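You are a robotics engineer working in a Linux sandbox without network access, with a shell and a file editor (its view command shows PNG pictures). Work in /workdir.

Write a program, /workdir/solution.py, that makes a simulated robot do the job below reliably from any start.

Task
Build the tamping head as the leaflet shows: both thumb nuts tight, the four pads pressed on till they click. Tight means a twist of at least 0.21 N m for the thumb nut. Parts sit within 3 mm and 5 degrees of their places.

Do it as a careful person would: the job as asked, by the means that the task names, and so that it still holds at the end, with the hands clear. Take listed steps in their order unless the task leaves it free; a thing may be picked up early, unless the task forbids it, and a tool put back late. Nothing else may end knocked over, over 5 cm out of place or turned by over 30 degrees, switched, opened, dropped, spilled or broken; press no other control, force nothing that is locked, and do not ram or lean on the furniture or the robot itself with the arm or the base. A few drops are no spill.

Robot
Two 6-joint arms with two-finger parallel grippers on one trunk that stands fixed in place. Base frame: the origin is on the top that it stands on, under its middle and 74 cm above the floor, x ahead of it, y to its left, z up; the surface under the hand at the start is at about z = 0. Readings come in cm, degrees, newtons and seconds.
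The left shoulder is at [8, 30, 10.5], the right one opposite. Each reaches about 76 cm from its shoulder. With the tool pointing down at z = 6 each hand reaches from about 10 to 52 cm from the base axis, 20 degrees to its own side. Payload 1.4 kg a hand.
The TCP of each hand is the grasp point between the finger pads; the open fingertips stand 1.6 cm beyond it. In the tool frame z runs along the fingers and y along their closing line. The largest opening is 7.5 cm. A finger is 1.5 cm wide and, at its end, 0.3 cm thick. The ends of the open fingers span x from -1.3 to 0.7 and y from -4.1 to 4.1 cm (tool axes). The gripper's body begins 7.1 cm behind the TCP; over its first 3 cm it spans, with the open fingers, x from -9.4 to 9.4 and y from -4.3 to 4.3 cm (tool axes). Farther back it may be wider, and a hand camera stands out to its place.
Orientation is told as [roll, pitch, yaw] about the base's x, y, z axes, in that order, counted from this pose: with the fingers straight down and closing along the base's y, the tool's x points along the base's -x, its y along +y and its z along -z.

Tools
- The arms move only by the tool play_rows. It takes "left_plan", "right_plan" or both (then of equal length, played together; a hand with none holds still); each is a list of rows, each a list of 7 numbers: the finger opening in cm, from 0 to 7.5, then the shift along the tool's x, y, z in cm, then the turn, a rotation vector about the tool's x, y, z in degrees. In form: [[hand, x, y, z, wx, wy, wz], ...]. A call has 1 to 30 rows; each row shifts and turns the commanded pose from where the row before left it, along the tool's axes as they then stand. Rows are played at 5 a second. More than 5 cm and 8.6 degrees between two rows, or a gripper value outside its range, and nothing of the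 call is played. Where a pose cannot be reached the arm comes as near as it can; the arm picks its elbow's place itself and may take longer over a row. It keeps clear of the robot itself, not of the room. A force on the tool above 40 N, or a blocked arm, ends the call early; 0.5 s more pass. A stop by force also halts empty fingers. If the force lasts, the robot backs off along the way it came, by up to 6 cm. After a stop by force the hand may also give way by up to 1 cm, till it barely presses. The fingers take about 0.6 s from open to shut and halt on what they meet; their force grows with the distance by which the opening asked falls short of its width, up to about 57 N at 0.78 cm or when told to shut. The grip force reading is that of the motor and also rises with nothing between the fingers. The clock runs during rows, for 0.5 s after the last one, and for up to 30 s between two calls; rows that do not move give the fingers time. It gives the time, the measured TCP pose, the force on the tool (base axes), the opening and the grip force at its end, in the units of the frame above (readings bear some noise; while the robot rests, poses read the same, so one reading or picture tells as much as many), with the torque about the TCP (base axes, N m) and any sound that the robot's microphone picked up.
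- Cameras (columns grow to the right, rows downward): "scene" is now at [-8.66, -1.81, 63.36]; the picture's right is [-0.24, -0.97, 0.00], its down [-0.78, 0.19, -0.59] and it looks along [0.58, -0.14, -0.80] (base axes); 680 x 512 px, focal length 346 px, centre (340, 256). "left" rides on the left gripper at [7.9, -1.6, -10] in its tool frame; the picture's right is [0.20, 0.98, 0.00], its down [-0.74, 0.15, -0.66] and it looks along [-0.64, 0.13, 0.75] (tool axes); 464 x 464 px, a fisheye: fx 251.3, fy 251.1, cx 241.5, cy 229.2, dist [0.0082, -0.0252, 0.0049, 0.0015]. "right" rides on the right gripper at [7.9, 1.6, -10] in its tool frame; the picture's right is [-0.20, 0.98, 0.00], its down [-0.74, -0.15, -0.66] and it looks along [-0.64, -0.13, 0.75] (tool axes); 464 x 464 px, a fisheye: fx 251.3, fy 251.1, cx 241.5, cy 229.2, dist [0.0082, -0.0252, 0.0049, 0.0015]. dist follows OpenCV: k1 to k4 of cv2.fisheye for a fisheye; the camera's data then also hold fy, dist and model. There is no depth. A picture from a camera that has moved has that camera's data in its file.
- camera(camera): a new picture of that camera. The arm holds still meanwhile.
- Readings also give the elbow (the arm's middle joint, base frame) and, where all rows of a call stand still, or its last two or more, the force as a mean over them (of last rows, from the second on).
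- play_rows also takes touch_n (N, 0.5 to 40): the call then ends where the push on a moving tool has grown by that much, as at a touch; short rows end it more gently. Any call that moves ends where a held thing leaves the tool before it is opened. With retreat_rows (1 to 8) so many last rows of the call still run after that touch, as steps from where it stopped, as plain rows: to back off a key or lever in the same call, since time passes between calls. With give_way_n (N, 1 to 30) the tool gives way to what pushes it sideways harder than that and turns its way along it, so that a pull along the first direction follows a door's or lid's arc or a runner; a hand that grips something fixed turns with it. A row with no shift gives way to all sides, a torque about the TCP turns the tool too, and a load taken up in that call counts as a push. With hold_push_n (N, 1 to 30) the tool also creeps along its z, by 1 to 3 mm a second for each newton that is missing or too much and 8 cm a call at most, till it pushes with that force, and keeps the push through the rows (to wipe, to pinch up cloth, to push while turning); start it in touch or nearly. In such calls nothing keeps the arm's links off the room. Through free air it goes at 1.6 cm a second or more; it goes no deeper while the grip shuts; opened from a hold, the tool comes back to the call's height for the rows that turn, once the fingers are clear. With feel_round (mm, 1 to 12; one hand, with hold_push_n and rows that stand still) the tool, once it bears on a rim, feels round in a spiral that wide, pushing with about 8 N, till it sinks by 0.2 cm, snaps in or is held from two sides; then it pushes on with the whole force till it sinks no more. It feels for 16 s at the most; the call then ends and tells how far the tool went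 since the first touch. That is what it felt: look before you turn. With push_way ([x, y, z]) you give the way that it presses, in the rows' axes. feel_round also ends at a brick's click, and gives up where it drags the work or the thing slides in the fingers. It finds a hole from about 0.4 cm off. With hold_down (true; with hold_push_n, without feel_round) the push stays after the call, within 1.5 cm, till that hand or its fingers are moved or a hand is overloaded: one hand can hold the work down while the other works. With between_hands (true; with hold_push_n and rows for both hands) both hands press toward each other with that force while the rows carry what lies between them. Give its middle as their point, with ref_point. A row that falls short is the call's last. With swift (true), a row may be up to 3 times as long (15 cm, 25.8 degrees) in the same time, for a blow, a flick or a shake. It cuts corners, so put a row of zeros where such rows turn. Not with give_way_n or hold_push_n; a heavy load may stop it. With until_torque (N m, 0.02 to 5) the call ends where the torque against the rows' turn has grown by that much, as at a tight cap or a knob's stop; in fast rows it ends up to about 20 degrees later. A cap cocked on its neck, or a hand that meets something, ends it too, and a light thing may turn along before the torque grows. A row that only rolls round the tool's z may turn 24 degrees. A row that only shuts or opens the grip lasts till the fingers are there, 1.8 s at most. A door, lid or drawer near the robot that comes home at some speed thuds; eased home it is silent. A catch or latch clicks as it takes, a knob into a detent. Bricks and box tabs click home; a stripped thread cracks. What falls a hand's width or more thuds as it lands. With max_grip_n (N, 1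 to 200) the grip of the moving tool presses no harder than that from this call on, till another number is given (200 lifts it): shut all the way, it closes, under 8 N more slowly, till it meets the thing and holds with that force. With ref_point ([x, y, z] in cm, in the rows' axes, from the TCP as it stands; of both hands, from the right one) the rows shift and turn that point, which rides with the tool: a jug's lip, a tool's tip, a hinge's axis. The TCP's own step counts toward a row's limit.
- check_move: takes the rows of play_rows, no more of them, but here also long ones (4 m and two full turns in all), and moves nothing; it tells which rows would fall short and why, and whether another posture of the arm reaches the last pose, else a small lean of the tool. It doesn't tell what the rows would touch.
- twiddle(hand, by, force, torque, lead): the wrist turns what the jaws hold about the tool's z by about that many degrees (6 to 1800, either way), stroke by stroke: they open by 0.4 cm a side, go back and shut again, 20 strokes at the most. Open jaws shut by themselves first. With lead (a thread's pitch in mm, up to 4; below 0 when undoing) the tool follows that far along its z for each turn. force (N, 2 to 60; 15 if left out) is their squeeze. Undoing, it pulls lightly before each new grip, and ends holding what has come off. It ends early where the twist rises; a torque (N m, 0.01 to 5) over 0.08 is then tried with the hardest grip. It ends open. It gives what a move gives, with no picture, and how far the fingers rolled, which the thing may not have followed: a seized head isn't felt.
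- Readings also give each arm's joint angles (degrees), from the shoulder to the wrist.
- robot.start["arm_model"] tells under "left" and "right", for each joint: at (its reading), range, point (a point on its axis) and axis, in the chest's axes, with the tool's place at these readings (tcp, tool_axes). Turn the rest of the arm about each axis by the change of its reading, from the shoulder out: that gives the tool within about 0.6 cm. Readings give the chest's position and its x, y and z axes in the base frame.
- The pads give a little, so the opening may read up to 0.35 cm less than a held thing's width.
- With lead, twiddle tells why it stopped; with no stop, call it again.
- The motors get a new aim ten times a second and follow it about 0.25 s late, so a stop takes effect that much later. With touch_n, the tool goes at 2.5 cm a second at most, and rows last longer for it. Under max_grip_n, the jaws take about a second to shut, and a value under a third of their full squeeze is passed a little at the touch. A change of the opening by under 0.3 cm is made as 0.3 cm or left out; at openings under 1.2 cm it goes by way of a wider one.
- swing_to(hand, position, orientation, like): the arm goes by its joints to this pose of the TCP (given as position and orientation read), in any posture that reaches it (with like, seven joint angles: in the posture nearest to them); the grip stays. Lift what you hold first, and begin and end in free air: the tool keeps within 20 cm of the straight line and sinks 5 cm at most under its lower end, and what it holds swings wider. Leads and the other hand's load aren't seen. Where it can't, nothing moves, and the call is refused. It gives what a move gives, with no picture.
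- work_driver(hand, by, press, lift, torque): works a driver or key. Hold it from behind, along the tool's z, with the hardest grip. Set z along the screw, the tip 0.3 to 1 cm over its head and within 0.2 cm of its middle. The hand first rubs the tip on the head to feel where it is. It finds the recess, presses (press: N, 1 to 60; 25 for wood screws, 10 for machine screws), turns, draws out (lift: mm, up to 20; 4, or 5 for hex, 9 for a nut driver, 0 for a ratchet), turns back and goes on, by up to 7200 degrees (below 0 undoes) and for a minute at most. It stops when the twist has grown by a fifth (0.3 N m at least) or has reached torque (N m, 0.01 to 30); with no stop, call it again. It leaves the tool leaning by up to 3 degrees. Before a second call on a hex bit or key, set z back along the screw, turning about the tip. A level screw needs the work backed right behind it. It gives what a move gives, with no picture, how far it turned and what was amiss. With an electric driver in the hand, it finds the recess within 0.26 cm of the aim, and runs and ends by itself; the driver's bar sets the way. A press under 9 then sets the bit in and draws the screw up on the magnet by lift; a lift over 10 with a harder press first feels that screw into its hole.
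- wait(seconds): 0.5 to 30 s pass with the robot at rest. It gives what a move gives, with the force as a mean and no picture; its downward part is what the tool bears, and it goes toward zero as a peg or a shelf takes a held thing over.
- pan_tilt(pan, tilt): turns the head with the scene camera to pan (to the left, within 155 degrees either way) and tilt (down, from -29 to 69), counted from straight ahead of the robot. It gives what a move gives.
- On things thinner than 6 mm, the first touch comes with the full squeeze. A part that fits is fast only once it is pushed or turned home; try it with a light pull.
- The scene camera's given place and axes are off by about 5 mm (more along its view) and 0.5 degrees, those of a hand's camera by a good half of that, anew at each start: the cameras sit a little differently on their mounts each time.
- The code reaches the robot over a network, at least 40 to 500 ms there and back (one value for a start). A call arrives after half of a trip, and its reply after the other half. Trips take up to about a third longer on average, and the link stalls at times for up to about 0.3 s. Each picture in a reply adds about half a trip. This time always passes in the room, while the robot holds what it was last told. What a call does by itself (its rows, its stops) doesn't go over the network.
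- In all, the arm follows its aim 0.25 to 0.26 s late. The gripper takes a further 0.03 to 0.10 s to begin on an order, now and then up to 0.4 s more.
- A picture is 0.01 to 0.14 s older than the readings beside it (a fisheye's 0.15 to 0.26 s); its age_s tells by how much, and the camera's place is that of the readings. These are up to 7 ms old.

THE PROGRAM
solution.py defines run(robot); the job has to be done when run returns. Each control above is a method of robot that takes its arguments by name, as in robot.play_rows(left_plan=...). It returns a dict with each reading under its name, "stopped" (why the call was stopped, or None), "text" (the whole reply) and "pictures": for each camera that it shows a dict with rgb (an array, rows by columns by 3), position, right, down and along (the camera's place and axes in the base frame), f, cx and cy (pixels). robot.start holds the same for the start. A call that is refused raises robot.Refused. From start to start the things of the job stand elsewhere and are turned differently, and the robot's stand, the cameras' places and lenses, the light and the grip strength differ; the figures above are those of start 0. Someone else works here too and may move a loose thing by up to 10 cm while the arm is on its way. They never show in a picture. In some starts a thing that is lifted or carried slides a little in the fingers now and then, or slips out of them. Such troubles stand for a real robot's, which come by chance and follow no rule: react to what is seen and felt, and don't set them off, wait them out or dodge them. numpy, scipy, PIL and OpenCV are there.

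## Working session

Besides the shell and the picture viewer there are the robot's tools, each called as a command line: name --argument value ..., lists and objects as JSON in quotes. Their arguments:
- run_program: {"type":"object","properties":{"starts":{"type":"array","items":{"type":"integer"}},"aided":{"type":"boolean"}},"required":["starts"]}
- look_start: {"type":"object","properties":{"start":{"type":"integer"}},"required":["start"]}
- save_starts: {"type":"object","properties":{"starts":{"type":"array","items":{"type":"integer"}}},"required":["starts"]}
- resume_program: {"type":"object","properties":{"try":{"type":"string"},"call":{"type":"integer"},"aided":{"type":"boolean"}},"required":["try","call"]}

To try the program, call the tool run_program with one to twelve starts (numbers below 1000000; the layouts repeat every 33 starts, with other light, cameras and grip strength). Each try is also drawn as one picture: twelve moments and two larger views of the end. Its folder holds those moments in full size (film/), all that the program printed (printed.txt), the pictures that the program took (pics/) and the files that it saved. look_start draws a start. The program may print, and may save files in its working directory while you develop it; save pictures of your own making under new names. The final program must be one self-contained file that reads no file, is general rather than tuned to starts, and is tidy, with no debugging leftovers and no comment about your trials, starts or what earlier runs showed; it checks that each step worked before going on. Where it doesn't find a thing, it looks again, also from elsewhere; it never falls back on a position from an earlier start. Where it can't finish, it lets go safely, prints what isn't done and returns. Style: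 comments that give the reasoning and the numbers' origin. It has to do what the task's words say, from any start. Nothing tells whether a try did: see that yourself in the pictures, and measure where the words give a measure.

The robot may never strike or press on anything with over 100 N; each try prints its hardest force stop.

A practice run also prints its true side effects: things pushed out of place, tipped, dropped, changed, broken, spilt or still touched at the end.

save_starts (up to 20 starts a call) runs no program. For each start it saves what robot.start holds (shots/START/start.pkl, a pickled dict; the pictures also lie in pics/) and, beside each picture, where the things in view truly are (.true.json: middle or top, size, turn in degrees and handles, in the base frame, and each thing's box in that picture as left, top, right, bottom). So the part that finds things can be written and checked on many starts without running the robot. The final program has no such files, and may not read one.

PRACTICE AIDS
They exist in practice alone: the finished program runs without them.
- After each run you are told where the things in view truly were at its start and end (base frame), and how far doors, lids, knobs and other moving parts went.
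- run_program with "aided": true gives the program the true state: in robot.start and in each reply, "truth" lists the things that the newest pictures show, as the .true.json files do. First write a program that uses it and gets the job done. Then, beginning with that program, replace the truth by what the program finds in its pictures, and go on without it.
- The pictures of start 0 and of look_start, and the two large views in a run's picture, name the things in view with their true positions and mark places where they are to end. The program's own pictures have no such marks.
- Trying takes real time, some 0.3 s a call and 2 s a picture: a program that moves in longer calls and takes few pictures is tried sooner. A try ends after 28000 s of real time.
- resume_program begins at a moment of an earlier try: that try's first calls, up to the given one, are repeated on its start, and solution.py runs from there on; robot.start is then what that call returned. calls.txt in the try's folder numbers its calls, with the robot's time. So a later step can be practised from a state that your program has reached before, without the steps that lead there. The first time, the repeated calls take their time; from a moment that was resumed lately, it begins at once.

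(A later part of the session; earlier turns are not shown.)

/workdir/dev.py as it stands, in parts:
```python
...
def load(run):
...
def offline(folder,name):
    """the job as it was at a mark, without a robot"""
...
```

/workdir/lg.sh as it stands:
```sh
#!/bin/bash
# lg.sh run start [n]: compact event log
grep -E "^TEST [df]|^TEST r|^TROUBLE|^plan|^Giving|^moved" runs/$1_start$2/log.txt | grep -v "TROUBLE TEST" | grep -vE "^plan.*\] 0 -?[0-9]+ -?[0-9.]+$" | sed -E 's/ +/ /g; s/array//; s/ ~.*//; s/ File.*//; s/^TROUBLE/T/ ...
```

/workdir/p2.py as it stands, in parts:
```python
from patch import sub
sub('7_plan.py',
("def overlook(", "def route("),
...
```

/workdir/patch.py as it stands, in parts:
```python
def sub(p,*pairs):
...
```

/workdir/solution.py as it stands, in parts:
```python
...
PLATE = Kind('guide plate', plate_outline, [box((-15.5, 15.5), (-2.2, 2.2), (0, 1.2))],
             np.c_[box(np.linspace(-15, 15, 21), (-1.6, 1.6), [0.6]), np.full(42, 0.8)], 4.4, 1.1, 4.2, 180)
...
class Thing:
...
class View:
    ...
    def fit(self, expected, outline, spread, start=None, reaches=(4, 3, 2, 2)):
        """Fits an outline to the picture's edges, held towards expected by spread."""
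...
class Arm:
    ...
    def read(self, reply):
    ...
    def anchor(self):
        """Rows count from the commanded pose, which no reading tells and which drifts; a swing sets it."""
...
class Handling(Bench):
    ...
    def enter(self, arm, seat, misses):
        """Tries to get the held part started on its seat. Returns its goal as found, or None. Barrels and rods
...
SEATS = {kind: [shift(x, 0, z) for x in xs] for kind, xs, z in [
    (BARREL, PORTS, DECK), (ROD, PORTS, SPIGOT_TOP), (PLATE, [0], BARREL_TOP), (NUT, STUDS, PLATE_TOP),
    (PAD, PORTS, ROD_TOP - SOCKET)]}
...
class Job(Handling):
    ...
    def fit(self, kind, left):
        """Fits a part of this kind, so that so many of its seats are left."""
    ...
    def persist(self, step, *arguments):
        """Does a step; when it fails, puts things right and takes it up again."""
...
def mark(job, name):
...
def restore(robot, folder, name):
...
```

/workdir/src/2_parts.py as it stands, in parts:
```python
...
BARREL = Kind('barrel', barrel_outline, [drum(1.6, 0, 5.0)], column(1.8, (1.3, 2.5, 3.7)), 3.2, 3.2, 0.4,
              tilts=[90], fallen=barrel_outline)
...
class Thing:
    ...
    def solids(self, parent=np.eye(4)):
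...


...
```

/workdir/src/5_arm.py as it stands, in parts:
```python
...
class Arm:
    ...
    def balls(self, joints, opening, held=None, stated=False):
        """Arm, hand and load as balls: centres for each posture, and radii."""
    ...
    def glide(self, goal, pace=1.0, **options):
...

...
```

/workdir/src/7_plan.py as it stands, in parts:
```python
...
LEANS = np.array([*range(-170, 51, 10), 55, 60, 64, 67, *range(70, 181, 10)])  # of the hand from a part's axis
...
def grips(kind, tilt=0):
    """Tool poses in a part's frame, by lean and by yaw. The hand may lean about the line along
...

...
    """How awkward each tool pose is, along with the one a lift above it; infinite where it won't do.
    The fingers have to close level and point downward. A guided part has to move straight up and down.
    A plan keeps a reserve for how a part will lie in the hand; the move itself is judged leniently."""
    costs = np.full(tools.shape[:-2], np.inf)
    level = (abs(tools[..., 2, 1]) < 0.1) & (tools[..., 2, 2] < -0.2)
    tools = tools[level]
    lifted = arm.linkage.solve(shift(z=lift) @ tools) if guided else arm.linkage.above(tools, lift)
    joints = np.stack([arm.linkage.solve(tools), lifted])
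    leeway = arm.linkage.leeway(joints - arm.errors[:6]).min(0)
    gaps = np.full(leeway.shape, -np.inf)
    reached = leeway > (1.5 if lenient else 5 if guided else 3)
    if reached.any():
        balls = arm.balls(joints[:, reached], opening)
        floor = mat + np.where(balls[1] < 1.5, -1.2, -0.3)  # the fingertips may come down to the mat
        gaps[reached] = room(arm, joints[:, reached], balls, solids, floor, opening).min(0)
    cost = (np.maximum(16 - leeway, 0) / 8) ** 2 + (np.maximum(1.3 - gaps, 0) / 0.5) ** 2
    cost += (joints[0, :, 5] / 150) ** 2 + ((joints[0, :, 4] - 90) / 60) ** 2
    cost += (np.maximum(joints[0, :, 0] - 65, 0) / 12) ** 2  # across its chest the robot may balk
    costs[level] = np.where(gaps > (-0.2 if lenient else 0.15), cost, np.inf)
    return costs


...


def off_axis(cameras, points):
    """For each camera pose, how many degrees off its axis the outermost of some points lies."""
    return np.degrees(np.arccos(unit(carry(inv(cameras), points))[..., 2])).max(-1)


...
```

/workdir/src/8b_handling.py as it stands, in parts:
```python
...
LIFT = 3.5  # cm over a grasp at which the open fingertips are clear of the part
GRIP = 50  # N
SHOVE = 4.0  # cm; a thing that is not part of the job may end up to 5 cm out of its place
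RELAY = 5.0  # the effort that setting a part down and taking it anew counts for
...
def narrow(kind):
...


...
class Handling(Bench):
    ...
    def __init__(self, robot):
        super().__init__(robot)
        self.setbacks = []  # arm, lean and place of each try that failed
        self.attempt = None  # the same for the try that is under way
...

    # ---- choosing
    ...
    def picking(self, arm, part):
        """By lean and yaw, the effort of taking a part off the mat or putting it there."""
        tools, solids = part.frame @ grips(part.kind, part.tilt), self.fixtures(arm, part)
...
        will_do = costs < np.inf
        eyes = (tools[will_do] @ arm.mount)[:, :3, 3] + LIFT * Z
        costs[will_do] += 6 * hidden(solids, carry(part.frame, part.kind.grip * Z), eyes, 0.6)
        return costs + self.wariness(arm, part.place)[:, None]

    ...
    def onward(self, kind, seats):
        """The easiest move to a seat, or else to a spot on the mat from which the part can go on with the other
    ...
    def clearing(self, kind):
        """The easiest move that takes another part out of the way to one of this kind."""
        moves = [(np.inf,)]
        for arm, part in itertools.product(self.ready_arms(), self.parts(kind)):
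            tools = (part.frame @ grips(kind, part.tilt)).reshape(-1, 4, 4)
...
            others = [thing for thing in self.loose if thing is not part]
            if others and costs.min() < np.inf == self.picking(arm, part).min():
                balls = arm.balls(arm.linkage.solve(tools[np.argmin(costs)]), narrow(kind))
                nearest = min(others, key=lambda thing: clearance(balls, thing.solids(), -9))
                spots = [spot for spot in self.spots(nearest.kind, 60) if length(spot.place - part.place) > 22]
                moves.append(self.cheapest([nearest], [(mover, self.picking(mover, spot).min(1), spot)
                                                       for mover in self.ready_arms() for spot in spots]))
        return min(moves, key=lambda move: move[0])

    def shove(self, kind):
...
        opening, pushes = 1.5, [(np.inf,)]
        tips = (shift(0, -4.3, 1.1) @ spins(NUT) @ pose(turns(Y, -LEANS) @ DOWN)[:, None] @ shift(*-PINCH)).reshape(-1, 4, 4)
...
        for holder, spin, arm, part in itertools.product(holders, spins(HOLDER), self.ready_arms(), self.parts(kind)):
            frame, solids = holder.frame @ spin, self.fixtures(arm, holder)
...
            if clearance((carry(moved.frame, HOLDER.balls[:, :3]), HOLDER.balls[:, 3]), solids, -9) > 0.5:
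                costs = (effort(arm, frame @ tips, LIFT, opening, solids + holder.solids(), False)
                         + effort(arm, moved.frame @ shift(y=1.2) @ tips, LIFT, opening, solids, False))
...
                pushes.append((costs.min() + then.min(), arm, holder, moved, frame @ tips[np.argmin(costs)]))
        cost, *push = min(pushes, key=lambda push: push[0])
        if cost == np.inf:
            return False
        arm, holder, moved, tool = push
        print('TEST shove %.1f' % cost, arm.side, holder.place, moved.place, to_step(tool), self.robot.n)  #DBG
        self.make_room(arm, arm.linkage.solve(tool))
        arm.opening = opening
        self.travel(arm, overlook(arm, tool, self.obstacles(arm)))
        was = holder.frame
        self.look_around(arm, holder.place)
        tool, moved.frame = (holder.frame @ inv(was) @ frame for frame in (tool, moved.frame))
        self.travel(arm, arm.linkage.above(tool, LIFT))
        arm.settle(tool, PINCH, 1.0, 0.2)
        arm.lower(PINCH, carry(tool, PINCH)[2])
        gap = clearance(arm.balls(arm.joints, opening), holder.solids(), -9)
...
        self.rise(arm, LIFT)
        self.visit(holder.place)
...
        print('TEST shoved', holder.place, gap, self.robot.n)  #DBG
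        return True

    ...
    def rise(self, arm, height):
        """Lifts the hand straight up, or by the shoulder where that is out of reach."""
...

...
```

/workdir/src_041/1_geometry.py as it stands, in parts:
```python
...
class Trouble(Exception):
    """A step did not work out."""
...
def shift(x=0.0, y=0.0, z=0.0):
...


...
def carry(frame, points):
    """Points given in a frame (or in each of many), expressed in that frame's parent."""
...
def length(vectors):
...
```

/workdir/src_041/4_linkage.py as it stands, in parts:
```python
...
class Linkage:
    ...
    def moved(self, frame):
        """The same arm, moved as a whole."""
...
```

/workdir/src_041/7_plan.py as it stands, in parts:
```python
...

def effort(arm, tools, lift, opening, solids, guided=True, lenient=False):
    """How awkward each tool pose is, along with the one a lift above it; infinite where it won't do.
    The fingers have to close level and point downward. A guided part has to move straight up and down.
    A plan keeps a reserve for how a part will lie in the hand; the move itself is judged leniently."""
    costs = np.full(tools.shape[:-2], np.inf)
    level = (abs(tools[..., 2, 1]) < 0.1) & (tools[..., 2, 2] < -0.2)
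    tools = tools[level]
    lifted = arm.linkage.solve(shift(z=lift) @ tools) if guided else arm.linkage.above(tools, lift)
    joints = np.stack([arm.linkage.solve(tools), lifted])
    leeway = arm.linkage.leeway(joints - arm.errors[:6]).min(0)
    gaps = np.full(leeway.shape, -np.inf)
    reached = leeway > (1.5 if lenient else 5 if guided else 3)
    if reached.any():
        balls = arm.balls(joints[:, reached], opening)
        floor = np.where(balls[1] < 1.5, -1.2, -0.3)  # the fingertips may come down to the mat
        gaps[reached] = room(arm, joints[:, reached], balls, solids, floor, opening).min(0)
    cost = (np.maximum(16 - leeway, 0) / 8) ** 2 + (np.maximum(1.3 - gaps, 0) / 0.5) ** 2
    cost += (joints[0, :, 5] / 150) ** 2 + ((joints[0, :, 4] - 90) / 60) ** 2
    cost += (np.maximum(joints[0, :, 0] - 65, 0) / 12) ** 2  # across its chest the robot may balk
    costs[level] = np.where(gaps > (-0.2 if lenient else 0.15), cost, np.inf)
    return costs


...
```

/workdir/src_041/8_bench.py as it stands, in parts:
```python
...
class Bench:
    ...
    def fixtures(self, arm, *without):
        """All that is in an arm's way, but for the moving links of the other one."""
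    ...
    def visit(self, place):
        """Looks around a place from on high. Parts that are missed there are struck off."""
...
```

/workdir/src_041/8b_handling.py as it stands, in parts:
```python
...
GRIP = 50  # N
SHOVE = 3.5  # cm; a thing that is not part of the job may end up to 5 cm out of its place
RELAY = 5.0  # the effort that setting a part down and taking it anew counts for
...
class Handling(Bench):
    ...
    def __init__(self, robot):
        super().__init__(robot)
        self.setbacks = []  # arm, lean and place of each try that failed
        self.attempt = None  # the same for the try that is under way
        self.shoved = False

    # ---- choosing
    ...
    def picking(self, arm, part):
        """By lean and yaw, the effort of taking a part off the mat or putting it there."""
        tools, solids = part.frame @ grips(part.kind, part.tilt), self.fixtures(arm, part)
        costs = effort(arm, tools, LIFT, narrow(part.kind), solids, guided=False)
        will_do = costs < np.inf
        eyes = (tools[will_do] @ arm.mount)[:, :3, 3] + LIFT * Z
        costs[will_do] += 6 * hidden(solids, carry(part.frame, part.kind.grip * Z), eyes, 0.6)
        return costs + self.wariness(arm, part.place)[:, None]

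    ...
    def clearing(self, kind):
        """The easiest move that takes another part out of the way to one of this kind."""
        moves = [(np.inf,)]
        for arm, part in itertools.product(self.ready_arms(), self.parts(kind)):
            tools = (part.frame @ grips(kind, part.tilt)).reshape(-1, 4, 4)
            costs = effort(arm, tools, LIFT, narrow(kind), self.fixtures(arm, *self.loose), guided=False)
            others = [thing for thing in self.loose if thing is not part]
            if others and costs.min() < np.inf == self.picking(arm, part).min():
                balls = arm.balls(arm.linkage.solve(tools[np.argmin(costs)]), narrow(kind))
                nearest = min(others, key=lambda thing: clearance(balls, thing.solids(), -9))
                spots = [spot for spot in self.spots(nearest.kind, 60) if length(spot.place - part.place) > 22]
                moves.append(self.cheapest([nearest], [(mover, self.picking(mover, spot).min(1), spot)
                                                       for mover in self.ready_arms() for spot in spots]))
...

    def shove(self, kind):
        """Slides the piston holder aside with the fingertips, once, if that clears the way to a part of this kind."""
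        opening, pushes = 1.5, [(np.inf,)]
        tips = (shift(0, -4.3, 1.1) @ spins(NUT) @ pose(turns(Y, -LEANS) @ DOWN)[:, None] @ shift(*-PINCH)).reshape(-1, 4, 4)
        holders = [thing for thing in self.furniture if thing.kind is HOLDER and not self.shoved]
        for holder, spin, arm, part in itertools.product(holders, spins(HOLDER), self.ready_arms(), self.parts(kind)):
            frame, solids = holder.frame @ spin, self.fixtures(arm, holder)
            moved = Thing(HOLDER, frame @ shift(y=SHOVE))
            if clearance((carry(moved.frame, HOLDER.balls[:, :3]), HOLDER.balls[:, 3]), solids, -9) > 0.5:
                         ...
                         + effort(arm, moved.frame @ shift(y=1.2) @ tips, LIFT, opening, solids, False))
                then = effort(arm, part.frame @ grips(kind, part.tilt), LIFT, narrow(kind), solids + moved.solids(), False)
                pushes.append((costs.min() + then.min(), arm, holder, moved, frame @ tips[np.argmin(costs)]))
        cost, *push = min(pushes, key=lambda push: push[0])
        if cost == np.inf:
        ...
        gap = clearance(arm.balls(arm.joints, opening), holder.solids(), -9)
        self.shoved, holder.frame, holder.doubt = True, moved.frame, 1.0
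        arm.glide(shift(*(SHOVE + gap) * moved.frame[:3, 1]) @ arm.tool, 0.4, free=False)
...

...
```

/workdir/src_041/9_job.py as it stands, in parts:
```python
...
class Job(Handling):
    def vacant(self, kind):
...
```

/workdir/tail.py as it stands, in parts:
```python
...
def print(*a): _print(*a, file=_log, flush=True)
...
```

```bash
cd /workdir && cat > p1.py <<'E'
from patch import sub
sub('7_plan.py',
"def effort(arm, tools, lift, opening, solids, guided=True, lenient=False):","def effort(arm, tools, lift, opening, solids, guided=True, lenient=False, mat=0.0):",
"floor = np.where(balls[1] < 1.5, -1.2, -0.3)  #","floor = mat + np.where(balls[1] < 1.5, -1.2, -0.3)  #",
"""def off_axis(""",'''def grasping(arm, part, solids):
    """By lean and yaw, the effort of a grasp of a part. Far out, an arm may take the mat to be 0.5 cm off level."""
    mat = carry(part.frame, part.kind.corners)[:, 2].min()
    return effort(arm, part.frame @ grips(part.kind, part.tilt), LIFT, narrow(part.kind), solids, False, mat=mat)


def off_axis(''')
sub('8b_handling.py',
"        costs = effort(arm, tools, LIFT, narrow(part.kind), solids, guided=False)\n","        costs = grasping(arm, part, solids)\n",
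"            costs = effort(arm, tools, LIFT, narrow(kind), self.fixtures(arm, *self.loose), guided=False)\n","            costs = grasping(arm, part, self.fixtures(arm, *self.loose))\n",
"                then = effort(arm, part.frame @ grips(kind, part.tilt), LIFT, narrow(kind), solids + moved.solids(), False)\n",
"                then = grasping(arm, part, solids + moved.solids())\n",
"SHOVE = 3.5  #","SHOVE = 4.0  #",
"        self.shoved = False\n","        self.latitude = SHOVE  # how far the piston holder may still be moved\n",
"with the fingertips, once, if that","with the fingertips, if that",
"and not self.shoved]","and self.latitude > 0.8]",
"frame @ shift(y=SHOVE))","frame @ shift(y=self.latitude))",
("        self.shoved, holder.frame, holder.doubt =","        print('TEST shoved'"),
"""        place, holder.frame, holder.doubt = holder.place, moved.frame, 1.0
        distance, self.latitude = self.latitude, 0
        arm.glide(shift(*(distance + gap) * moved.frame[:3, 1]) @ arm.tool, 0.4, free=False)
        self.rise(arm, LIFT)
        self.visit(holder.place)
        self.latitude = distance - length((holder.place - place)[:2])
""")
E
cat patch.py; python p1.py; sed -n 128,170p src/8b_handling.py
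```

```text
def sub(p,*pairs):
    p='/workdir/src/'+p;s=open(p).read()
    for a,b in zip(pairs[::2],pairs[1::2]):
        if isinstance(a,tuple):
            i=s.index(a[0]);j=s.index(a[1],i+1) if a[1] else len(s);s=s[:i]+b+s[j:]
        else:
            assert s.count(a)==1,(p,s.count(a),a);s=s.replace(a,b)
    open(p,'w').write(s)
                                                       for mover in self.ready_arms() for spot in spots]))
        return min(moves, key=lambda move: move[0])

    def shove(self, kind):
        """Slides the piston holder aside with the fingertips, if that clears the way to a part of this kind."""
        opening, pushes = 1.5, [(np.inf,)]
        tips = (shift(0, -4.3, 1.1) @ spins(NUT) @ pose(turns(Y, -LEANS) @ DOWN)[:, None] @ shift(*-PINCH)).reshape(-1, 4, 4)
        holders = [thing for thing in self.furniture if thing.kind is HOLDER and self.latitude > 0.8]
        for holder, spin, arm, part in itertools.product(holders, spins(HOLDER), self.ready_arms(), self.parts(kind)):
            frame, solids = holder.frame @ spin, self.fixtures(arm, holder)
            moved = Thing(HOLDER, frame @ shift(y=self.latitude))
            if clearance((carry(moved.frame, HOLDER.balls[:, :3]), HOLDER.balls[:, 3]), solids, -9) > 0.5:
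                costs = (effort(arm, frame @ tips, LIFT, opening, solids + holder.solids(), False)
                         + effort(arm, moved.frame @ shift(y=1.2) @ tips, LIFT, opening, solids, False))
                then = grasping(arm, part, solids + moved.solids())
                pushes.append((costs.min() + then.min(), arm, holder, moved, frame @ tips[np.argmin(costs)]))
        cost, *push = min(pushes, key=lambda push: push[0])
        if cost == np.inf:
            return False
        arm, holder, moved, tool = push
        print('TEST shove %.1f' % cost, arm.side, holder.place, moved.place, to_step(tool), self.robot.n)  #DBG
        self.make_room(arm, arm.linkage.solve(tool))
        arm.opening = opening
        self.travel(arm, overlook(arm, tool, self.obstacles(arm)))
        was = holder.frame
        self.look_around(arm, holder.place)
        tool, moved.frame = (holder.frame @ inv(was) @ frame for frame in (tool, moved.frame))
        self.travel(arm, arm.linkage.above(tool, LIFT))
        arm.settle(tool, PINCH, 1.0, 0.2)
        arm.lower(PINCH, carry(tool, PINCH)[2])
        gap = clearance(arm.balls(arm.joints, opening), holder.solids(), -9)
        place, holder.frame, holder.doubt = holder.place, moved.frame, 1.0
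        distance, self.latitude = self.latitude, 0
        arm.glide(shift(*(distance + gap) * moved.frame[:3, 1]) @ arm.tool, 0.4, free=False)
        self.rise(arm, LIFT)
        self.visit(holder.place)
        self.latitude = distance - length((holder.place - place)[:2])
        print('TEST shoved', holder.place, gap, self.robot.n)  #DBG
        return True

    def plan(self, kind, seats):
        """The next move: an arm, a loose part, a lean, and a seat or a spot on the mat."""
        cost, *move = self.onward(kind, seats)
```

```bash
cd /workdir && cat > t.py <<'E'
from dev import *
import time
def stop(*a): raise Trouble('stop')
for run,mk,kind in (('041_start48','trouble184',BARREL),('041_start48','trouble188',BARREL),('041_start81','trouble169',BARREL),('041_start81','trouble185',BARREL)):
    job=offline(run,mk);job.robot.n=0;job.make_room=stop;t=time.time()
    m=job.onward(kind,job.vacant(kind));print(run,mk,'onward %.1f'%m[0],LEANS[m[3]] if len(m)>1 else '')
    if m[0]==np.inf:
        try: print(job.shove(kind))
        except Trouble: pass
    print('  %.0f s'%(time.time()-t))
E
python t.py 2>&1 | cut -c1-220; for s in 9 13 8 1 11 10; do echo == $s; ./lg.sh 041 $s 30 | grep -v "^plan" | cut -c1-70; done
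```

```text
041_start48 trouble184 onward inf 
TEST shove 6.2 left [65.78 28.97 -0.35] [68.6  26.14 -0.35] [ 62.11  32.19   1.37  18.45 138.98  -6.72] 0
  10 s
041_start48 trouble188 onward inf 
TEST shove 6.2 left [65.78 28.97 -0.35] [68.6  26.14 -0.35] [ 62.11  32.19   1.37  18.45 138.98  -6.72] 0
  10 s
041_start81 trouble169 onward inf 
TEST shove 5.3 left [65.78 28.9  -0.23] [68.6  26.06 -0.23] [ 62.16  32.24   1.5   30.76 137.16 -11.2 ] 0
  12 s
041_start81 trouble185 onward 13.1 67
  11 s
== 9
TEST drop barrel 0 [41 7 0 ] 68
T a place is out of reach 133 ^^^^^^^^^^^^^^^^^^^^^^^^^^^^^^^^^^^^^^^^
TEST drop piston rod 0 [46 38 0 ] 226
T a piston rod has slipped out of the hand 398
T the left arm was stopped on its way 417 ^^^^^^^^^^^^^^^^^^^^^^^^^^^^
TEST flip thumb nut 90 0 left -40 [ 24 -12 0] 536
TEST rests 90 True
TEST flip thumb nut 180 2 right 140 [ 16 -38 0] 570
TEST rests 180 True
T no arm can get a thumb nut to its place 655
T no arm can get a thumb nut to its place 686
T no arm can get a thumb nut to its place 716
T the right hand cannot get there 747 ^^^^^^^^^^^^^^^^^^^^^^^^^^^^^^^^
T no arm can get a thumb nut to its place 752
T no arm can get a thumb nut to its place 783
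T a thumb nut rests otherwise than it seemed to 840
TEST drop pad 1 [49 -1 0 ] 1179
== 13
TEST drop barrel 1 [48 39 0 ] 62
TEST drop piston rod 1 [48 12 0 ] 226
T a place is out of reach 302 ^^^^^^^^^^^^^^^^^^^^^^^^^^^^^^^^^^^^^^^^
T the left hand cannot get there 305 ^^^^^^^^^^^^^^^^^^^^^^^^^^^^^^^^^
T no arm can get a piston rod to its place 388
TEST flip thumb nut 90 0 left 50 [20 34 0] 489
TEST flip failed the left arm was stopped on its way
T a thumb nut is not between the fingers 545
T a thumb nut rests otherwise than it seemed to 547
TEST flip pad 90 0 left 50 [18 24 0] 848
TEST rests 90 True
TEST flip pad 180 2 left -130 [40 30 0] 879
TEST rests 180 True
T a pad rests otherwise than it seemed to 924
== 8
TEST drop barrel 0 [37 -2 0 ] 67
TEST drop piston rod 1 [52 35 0 ] 214
TEST flip thumb nut 90 0 left 50 [20 24 0] 403
TEST rests 90 True
TEST flip thumb nut 180 2 left -130 [36 40 0] 435
TEST rests 180 True
T a thumb nut rests otherwise than it seemed to 471
TEST drop pad 3 [24 -0 0 ] 840
T a pad is not between the fingers 955
T a pad is not between the fingers 963
T a pad is not between the fingers 971
== 1
TEST drop barrel 0 [29 -2 0 ] 59
T a barrel is not between the fingers 161
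TEST drop piston rod 0 [34 2 0 ] 223
T a piston rod rests otherwise than it seemed to 331
TEST flip thumb nut 90 0 right 50 [ 8 -14 0] 419
TEST rests 90 True
TEST flip thumb nut 180 42 right -130 [28 6 0] 448
TEST flip failed the right arm was stopped on its way
T a thumb nut rests otherwise than it seemed to 496
TEST drop pad 2 [ 43 -48 0 ] 791
T a pad rests otherwise than it seemed to 854
== 11
TEST drop barrel 1 [21 10 0 ] 62
moved barrel [43 10 -0] [52 12 -0 ]
T a barrel rests otherwise than it seemed to 103
T the right arm was stopped on its way 171 ^^^^^^^^^^^^^^^^^^^^^^^^^^^
T a barrel is not between the fingers 191
TEST drop piston rod 0 [22 23 0 ] 254
TEST flip thumb nut 90 0 left 50 [22 26 0] 415
TEST rests 90 True
TEST flip thumb nut 180 1 left -130 [22 2 0] 443
TEST rests 180 True
T a thumb nut rests otherwise than it seemed to 483
TEST drop pad 0 [ 35 -33 0 ] 835
== 10
TEST drop barrel 0 [28 34 0 ] 59
TEST drop piston rod 0 [41 12 0 ] 212
T the left hand cannot get there 339 ^^^^^^^^^^^^^^^^^^^^^^^^^^^^^^^^^
T no arm can get a piston rod to its place 344
T no arm can get a piston rod to its place 368
T no arm can get a piston rod to its place 392
T no arm can get a piston rod to its place 417
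T no arm can get a piston rod to its place 441
T no arm can get a piston rod to its place 465
T no arm can get a piston rod to its place 489
Giving up, as no arm can get a piston rod to its place 
```

```bash
cd /workdir && for x in 041_start9:417 041_start11:171 039_start56:706; do r=${x%:*}; n=${x#*:}; echo == $x; grep -B4 "^TROUBLE.* $n " runs/$r/log.txt | cut -c1-330; done; echo; grep -B5 "^TROUBLE a place is out of reach" runs/041_start9/log.txt runs/041_start13/log.txt runs/039*/log.txt -h | cut -c1-150
```

```text
== 041_start9:417
  rests piston rod 0 -> 96 0.95 402
plan piston rod 7.5 left [27.51 33.6 ] 96 70 (array([ 30., -12.]), 0)
  picked [-0.09  0.02  0.11 -0.59 -0.06 -0.27] 1.07 413
  held [ 0.12 -0.08 -0.02 -0.28 -0.45  0.01] 0.94 49
TROUBLE the left arm was stopped on its way 417 ^^^^^^^^^^^^^^^^^^^^^^^^^^^^^^^^^^^^^^^^
== 041_start11:171
MARK rel1 call 152
plan barrel 6.5 right [21.07 13.56] 90 -50 (array([22., -8.]), 0)
  picked [ 0.03 -0.01 -0.05  0.33 -0.7  -0.22] 3.04 167
  held [ 0.02 -0.01  0.07  0.13 -0.23 -0.03] 0.57 28
TROUBLE the right arm was stopped on its way 171 ^^^^^^^^^^^^^^^^^^^^^^^^^^^^^^^^^^^^^^^^
== 039_start56:706
  press 12 [ 0.01  0.04 -0.32 -0.39  1.33  0.02] [0.9, 1.3, 15.3]
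  inspect True [-0.01  0.02 -0.   -0.01  0.08 -0.  ] 0.93 52
MARK pad1 call 697
plan pad 1.3 left [ -0.17 -17.  ] 20 9.0
TROUBLE the left arm was stopped on its way 706 ~~~~~~~~~~~^^^^^^^^^^^^^^^^^^

  work [-0.02  0.04  0.05  0.01 -0.03  0.04] 0.89 80
  dip [0. 0.] [0.09 0.02] z -0.66 press 0.32 [0.32 0.06 0.1 ] 123
  inspect True [ 0.26 -0.08 -0.13  0.76 -0.26  0.04] 1.00 55
MARK rel2 call 127
plan barrel 1.3 left [59.25 55.25] 0 30 3.0
TROUBLE a place is out of reach 133 ^^^^^^^^^^^^^^^^^^^^^^^^^^^^^^^^^^^^^^^^
--
  sink [ 0.19 -0.09  0.18 -0.34 -0.44 -0.11]
  inspect True [ 0.15 -0.03  0.4   0.83  2.05  0.  ] 0.35 9
  inspect True [ 0.   -0.04  0.15  0.12  0.06 -0.  ] 0.54 13
MARK rod2 call 296
plan piston rod 7.5 left [78.8  25.92] 0 70 (array([42., 40.]), 0)
TROUBLE a place is out of reach 302 ^^^^^^^^^^^^^^^^^^^^^^^^^^^^^^^^^^^^^^^^
```

```bash
cd /workdir && cat > t.py <<'E'
from dev import *
for run,n0 in (('041_start9',417),('041_start11',171),('039_start56',706)):
    L=load(run);print('==',run)
    for n,k,kw,r in L['calls']:
        if n0-2<=n<=n0 and k!='camera':
            h='left' if 'left_plan' in kw or kw.get('hand')=='left' else 'right'
            print(n,k,len(kw.get(h+'_plan',[])),r[h+'_position'],r[h+'_joint angles'],r[h+'_finger_gap'],r['stopped'],r.get('heard'),[l[:200] for l in r['text'].split('\n') if l and l.split(':')[0] not in r])
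E
python t.py | cut -c1-500
```

```text
== 041_start9
415 play_rows 8 [27.45, 38.1, 5.14] [-40.4, 13.5, 0.0, 114.8, 67.8, 72.1, 38.8] 1.07 None None []
416 play_rows 30 [32.14, 47.68, 20.51] [-40.0, -3.1, 0.0, 90.9, 66.3, 82.8, 15.2] 0.0 stopped in row 9 (left hand): the held thing left the tool; the commanded pose is now the measured one None []
417 swing_to 0 [32.12, 47.7, 20.47] [-40.0, -3.1, 0.0, 91.0, 66.3, 82.8, 15.3] 0.0 None None []
== 041_start11
169 play_rows 8 [20.99, 13.5, 7.04] [67.5, 17.4, 0.0, 103.9, 19.2, 75.4, -19.1] 3.04 None None []
170 play_rows 30 [23.56, 6.12, 9.12] [53.5, 11.7, 0.0, 105.3, 32.5, 65.5, 6.7] 0.0 stopped in row 8 (right hand): the held thing left the tool; the commanded pose is now the measured one None []
171 swing_to 0 [23.56, 6.13, 9.13] [53.5, 11.7, 0.0, 105.3, 32.5, 65.5, 6.7] 0.0 None None []
== 039_start56
704 swing_to 0 [0.34, -16.56, 10.7] [97.5, 35.3, 0.0, 62.4, 61.6, 96.0, 17.0] 6.78 None None []
705 play_rows 27 [0.26, -16.73, 6.84] [95.4, 41.0, 0.0, 61.0, 65.8, 73.7, -52.4] 6.78 None None []
706 swing_to 0 [0.38, -16.84, 6.99] [95.2, 41.0, 0.0, 60.7, 65.8, 73.7, -52.3] 6.78 None None []
```

```bash
cd /workdir && cat > e10.py <<'E'
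def main(robot):
    job = restore(robot, '041_start14', 'trouble463'); robot.n = 479
    L = pickle.load(open('/workdir/runs/041_start14/log.pkl', 'rb'))
    r = [v for v in L['views'] if v['n'] == 480][0]; arm = job.arms[0]
    job.loose = [t for t in job.loose if t.kind is not PLATE]
    arm.held = Thing(PLATE, r['held'][1]); arm.opening = 0; arm.read(robot.resumed); arm.anchor()
    job.stood.append(np.array([35.2, 39.3, 0]))
    first = [True]
    def step():
        if first.pop() if first else False:
            job.enter(arm, SEATS[PLATE][0], [])
            raise RuntimeError('no trouble')
        job.fit(PLATE, 0)
    job.persist(step)
    job.persist(job.withdraw)
    mark(job, 'end')
E
./build.sh e10.py && python -c "import ast;ast.parse(open('solution.py').read())"; cat build.sh
```

```text
#!/bin/bash
# build.sh -> final solution.py ; build.sh exp.py -> with the dev harness and an experiment
cd /workdir
if [ -n "$1" ]; then cat src/[0-9]*.py tail.py "$@" > solution.py; else cat src/[0-9]*.py | grep -v '#DBG$' > solution.py; fi
python -m py_compile solution.py
```

resume_program --try "041_start14" --call 479 --aided true

```text
start 14: the program ran to its end; ended at 1707 s after 239 calls; force stops 0; side effects: none; picture: runs/042_start14/film.png
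truly, at the start (base frame, cm): air manifold middle [34.7, 7.2, 5.0], turned -134.0 degrees; cylinder barrel middle [43.4, 47.2, 2.5], turned -161.0 degrees; piston rod middle [68.1, 24.4, 3.8], turned 21.0 degrees; cylinder barrel middle [51.4, 34.4, 2.5], turned 59.0 degrees; piston rod middle [55.0, 10.2, 3.8], turned 88.0 degrees; cylinder barrel middle [61.2, 43.6, 2.5], turned 144.0 degrees; piston rod middle [76.6, 28.3, 3.8], turned -142.0 degrees; cylinder barrel middle [44.4, -1.0, 2.5], turned 66.0 degrees; piston rod middle [53.4, 48.3, 3.8], turned -134.0 degrees; guide plate middle [27.7, 30.3, 0.6], turned 64.0 degrees; tamping pad middle [36.2, -9.6, 1.3], turned -18.0 degrees; tamping pad middle [17.1, -10.4, 1.3], turned -75.0 degrees; tamping pad middle [6.1, -13.9, 1.3], turned -166.0 degrees; tamping pad middle [28.2, -12.3, 1.3], turned -172.0 degrees; thumb nut middle [14.7, 15.8, 0.9], turned -10.0 degrees; thumb nut middle [34.0, -3.5, 0.9], turned 133.0 degrees
truly, at the end (base frame, cm): air manifold middle [34.7, 7.2, 5.0], turned -134.0 degrees; cylinder barrel middle [32.6, 5.1, 4.9], turned 76.0 degrees; piston rod middle [32.7, 5.1, 6.8], turned -22.0 degrees; cylinder barrel middle [36.8, 9.4, 4.9], turned 15.0 degrees; piston rod middle [36.8, 9.4, 6.8], turned 76.0 degrees; cylinder barrel middle [40.9, 13.7, 4.9], turned 170.0 degrees; piston rod middle [26.6, -4.6, 3.7], turned 161.0 degrees; cylinder barrel middle [26.9, -3.7, 3.9], turned -21.0 degrees; piston rod middle [40.9, 13.7, 6.8], turned -170.0 degrees; guide plate middle [34.7, 7.2, 8.0], turned 46.0 degrees; tamping pad middle [36.2, -9.6, 1.3], turned -18.0 degrees; tamping pad middle [17.1, -10.4, 1.3], turned -75.0 degrees; tamping pad middle [6.1, -13.9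, 1.3], turned -166.0 degrees; tamping pad middle [28.2, -12.3, 1.3], turned -172.0 degrees; thumb nut middle [14.7, 15.8, 0.9], turned -10.0 degrees; thumb nut middle [34.0, -3.5, 0.9], turned 133.0 degrees
ok last ['ate0', 'end'] troubles 6 real 600
```

```bash
cd /workdir && grep -v "^MARK\|^Trying" runs/042_start14/log.txt | cut -c1-150 | head -70; cat > t.py <<'E'
from dev import *
L=load('042_start14')
for n in sorted(L['truth'])[:6]:
    T=L['truth'][n];T=T if isinstance(T,list) else T['things']
    print(n,[(t['name'][:3],t['centre']) for t in T if t['name'] in('cylinder barrel','piston rod','guide plate')])
E
python t.py | cut -c1-400
```

```text
  held [ 0.17 -0.01 -0.66 -0.   -6.13 -1.14] 0.31 80
  held [  0.41   0.01  -0.13  -0.17 -20.99  -0.71] 0.85 168
TROUBLE a guide plate has slid in the fingers 481 seen = self.aim(arm)
  held [ 0.11 -0.   -0.1   0.05 -8.28 -0.08] 0.74 136
  down [-0.18  0.07  0.43  0.06  0.31  0.07] 0.20767318654605393
  down [-0.21  0.05  0.35  0.07  0.41 -0.03] 0.6467577714476509
plan guide plate 1.8 left [29.79 39.94] 0 10 0.0
  picked [ 0.01 -0.03  0.04  0.01  0.16  0.23] 4.38 504
  held [ 0.01  0.03 -0.01  0.13  0.05 -0.09] 0.69 180
  aside [85, 85, np.int64(85), np.int64(0), np.int64(0)]
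  held [-0.11  0.02 -0.4   0.04 -4.58 -1.02] 0.21 52
  held [  0.62   0.01  -0.19   0.01 -29.42  -0.26] 0.78 184
TROUBLE a guide plate has slid in the fingers 509 seen = self.aim(arm)
  held [  0.23  -0.    -0.1    0.02 -11.51   0.02] 0.85 175
  down [-0.52 -0.15  0.82 -0.22  1.57 -0.05] -0.116866216996237
  down [-0.61 -0.19  0.56 -0.57  2.08 -0.18] -0.2933139776774144
  down [-0.62 -0.25  0.38 -0.49  1.98 -0.23] -0.2783663132512473
plan guide plate 3.2 left [27.39 34.26] 0 0 0.0
  picked [ 0.03  0.05  0.01  0.04  0.12 -0.09] 4.38 532
  held [-0.01 -0.03 -0.   -0.04 -0.69  0.26] 0.76 176
  aside [85, 85, np.int64(0), 85, np.int64(0)]
  held [-0.24 -0.01 -0.1   0.16 13.11 -0.56] 0.80 167
TROUBLE a guide plate has slid in the fingers 537 seen = self.aim(arm)
  held [-0.    0.01  0.01  0.04  0.36 -0.05] 0.84 156
  down [ 0.03  0.01  0.6  -0.09  0.12 -0.18] 0.2839847502732247
  down [ 0.24 -0.05  0.37 -0.08 -0.37 -0.17] 0.6025174473577719
plan guide plate 4.3 left [29.77 39.92] 0 20 0.0
  picked [ 0.04 -0.04 -0.06  0.09  0.14 -0.44] 4.38 558
  held [-0.    0.03 -0.02  0.09 -0.08  0.43] 0.64 181
  aside [85, 85, np.int64(79), np.int64(0), np.int64(0)]
  held [-0.14  0.05  0.15  0.17  2.54 -1.96] 0.19 56
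  held [  0.74   0.01  -0.23  -0.25 -33.68  -1.02] 0.70 193
TROUBLE a guide plate has slid in the fingers 563 seen = self.aim(arm)
  held [ 0.17 -0.   -0.11  0.1  -9.83  0.15] 0.76 142
  down [-0.67 -0.01  1.08 -0.01  1.7  -0.18] -0.0876198144685294
  down [-0.71  0.07  0.8   0.14  1.91 -0.18] -0.05693968404657768
  down [-0.76  0.07  0.43  0.24  2.1  -0.12] -0.23731086324019235
  down [-0.77  0.07  0.44  0.24  2.12 -0.02] -0.23450487442218715
plan guide plate 5.5 left [29.3  39.67] 0 -10 0.0
  picked [-0.08 -0.03  0.01  0.03 -0.15  0.05] 4.38 586
  held [-0.02  0.03  0.03  0.09  0.3   0.04] 0.84 155
  aside [85, 85, np.int64(0), 85, np.int64(0)]
  held [ 0.    0.01 -0.01 -0.   -0.17  0.02] 0.82 155
  work [ 0.07  0.04 -0.03  0.09 -0.05 -0.02] 0.74 92
  dip [0. 0.] [0.13 0.13] z -0.66 press 0.08 [-1.23  0.45 -0.05] 594
  sink [-0.12  0.08  2.4   1.06  0.21  0.01]
  sink [-0.08  0.05  1.91  0.59  0.41 -0.11]
  sink [-0.08  0.07  1.86  0.59  0.41 -0.01]
  sink [-0.1   0.07  1.85  0.69  0.51 -0.13]
  aside [85, 85, np.int64(0), 85, np.int64(0)]
  held [-0.03  0.    0.02 -0.02  2.47 -0.23] 0.84 159
  work [ 0.04 -0.05  0.01  0.01 -0.03 -0.  ] 0.73 97
  dip [-0.06 -0.15] [ 0.07 -0.03] z -0.64 press 0.24 [-0.84 -0.03 -0.02] 605
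  sink [-0.16 -0.07  2.33  0.74  1.27 -0.09]
  sink [-0.16 -0.07  1.77  0.5   1.41 -0.17]
  sink [-0.16 -0.05  1.52  0.5   1.41 -0.17]
  sink [-0.15 -0.05  1.49  0.5   1.41 -0.17]
  sink [-0.16 -0.04  1.47  0.6   1.41 -0.18]
  aside [85, 85, np.int64(0), 85, np.int64(0)]
  held [-0.04 -0.    0.01 -0.03  3.1  -0.16] 0.88 167
  work [ 0.04 -0.02  0.01  0.04 -0.02  0.  ] 0.77 92
  dip [0.06 0.15] [0.14 0.16] z -0.72 press 0.24 [-1.41  0.31 -0.48] 617
  sink [-0.06  0.15  2.28  1.34  0.29 -0.09]
  sink [-0.05  0.16  1.92  1.06  0.29 -0.05]
  sink [-0.05  0.15  1.89  1.06  0.29 -0.05]
  sink [-0.02  0.17  1.87  1.06  0.29 -0.05]
  aside [85, 85, np.int64(0), 85, np.int64(0)]
  held [-0.02 -0.    0.   -0.04  1.96 -0.1 ] 0.83 168
  work [ 0.02 -0.01  0.02  0.04 -0.02 -0.04] 0.77 91
  dip [-0.18  0.06] [-0.04  0.15] z -0.66 press 0.15 [-1.48  0.04 -0.02] 628
481 [('cyl', [32.6, 5.0, 4.9]), ('pis', [32.6, 5.0, 6.8]), ('cyl', [36.7, 9.4, 4.9]), ('pis', [36.8, 9.4, 6.8]), ('cyl', [40.9, 13.7, 4.9]), ('pis', [26.6, -4.6, 3.7]), ('cyl', [26.9, -3.7, 3.9]), ('pis', [40.9, 13.8, 6.8]), ('gui', [27.7, 7.4, 10.3])]
486 [('cyl', [32.6, 5.0, 4.9]), ('pis', [32.6, 5.0, 6.8]), ('cyl', [36.7, 9.4, 4.9]), ('pis', [36.8, 9.4, 6.8]), ('cyl', [40.9, 13.7, 4.9]), ('pis', [26.6, -4.6, 3.7]), ('cyl', [26.9, -3.7, 3.9]), ('pis', [40.9, 13.8, 6.8]), ('gui', [25.2, 37.1, 9.2])]
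488 [('cyl', [32.6, 5.0, 4.9]), ('pis', [32.6, 5.0, 6.8]), ('cyl', [36.7, 9.4, 4.9]), ('pis', [36.8, 9.4, 6.8]), ('pis', [26.6, -4.6, 3.7]), ('cyl', [26.9, -3.7, 3.9]), ('pis', [40.9, 13.8, 6.8]), ('gui', [24.7, 36.7, 3.0])]
496 [('cyl', [32.6, 5.0, 4.9]), ('pis', [32.6, 5.0, 6.8]), ('cyl', [36.7, 9.4, 4.9]), ('pis', [36.8, 9.4, 6.8]), ('cyl', [40.9, 13.7, 4.9]), ('pis', [26.6, -4.6, 3.7]), ('cyl', [26.9, -3.7, 3.9]), ('pis', [40.9, 13.8, 6.8]), ('gui', [24.6, 36.6, 0.6])]
499 [('cyl', [32.6, 5.0, 4.9]), ('pis', [32.6, 5.0, 6.8]), ('cyl', [36.7, 9.4, 4.9]), ('pis', [36.8, 9.4, 6.8]), ('pis', [26.6, -4.6, 3.7]), ('cyl', [26.9, -3.7, 3.9]), ('pis', [40.9, 13.8, 6.8]), ('gui', [24.6, 36.6, 0.6])]
501 [('cyl', [32.6, 5.0, 4.9]), ('pis', [32.6, 5.0, 6.8]), ('cyl', [36.7, 9.4, 4.9]), ('pis', [36.8, 9.4, 6.8]), ('pis', [26.6, -4.6, 3.7]), ('cyl', [26.9, -3.7, 3.9]), ('pis', [40.9, 13.8, 6.8]), ('gui', [24.6, 36.6, 0.6])]
```

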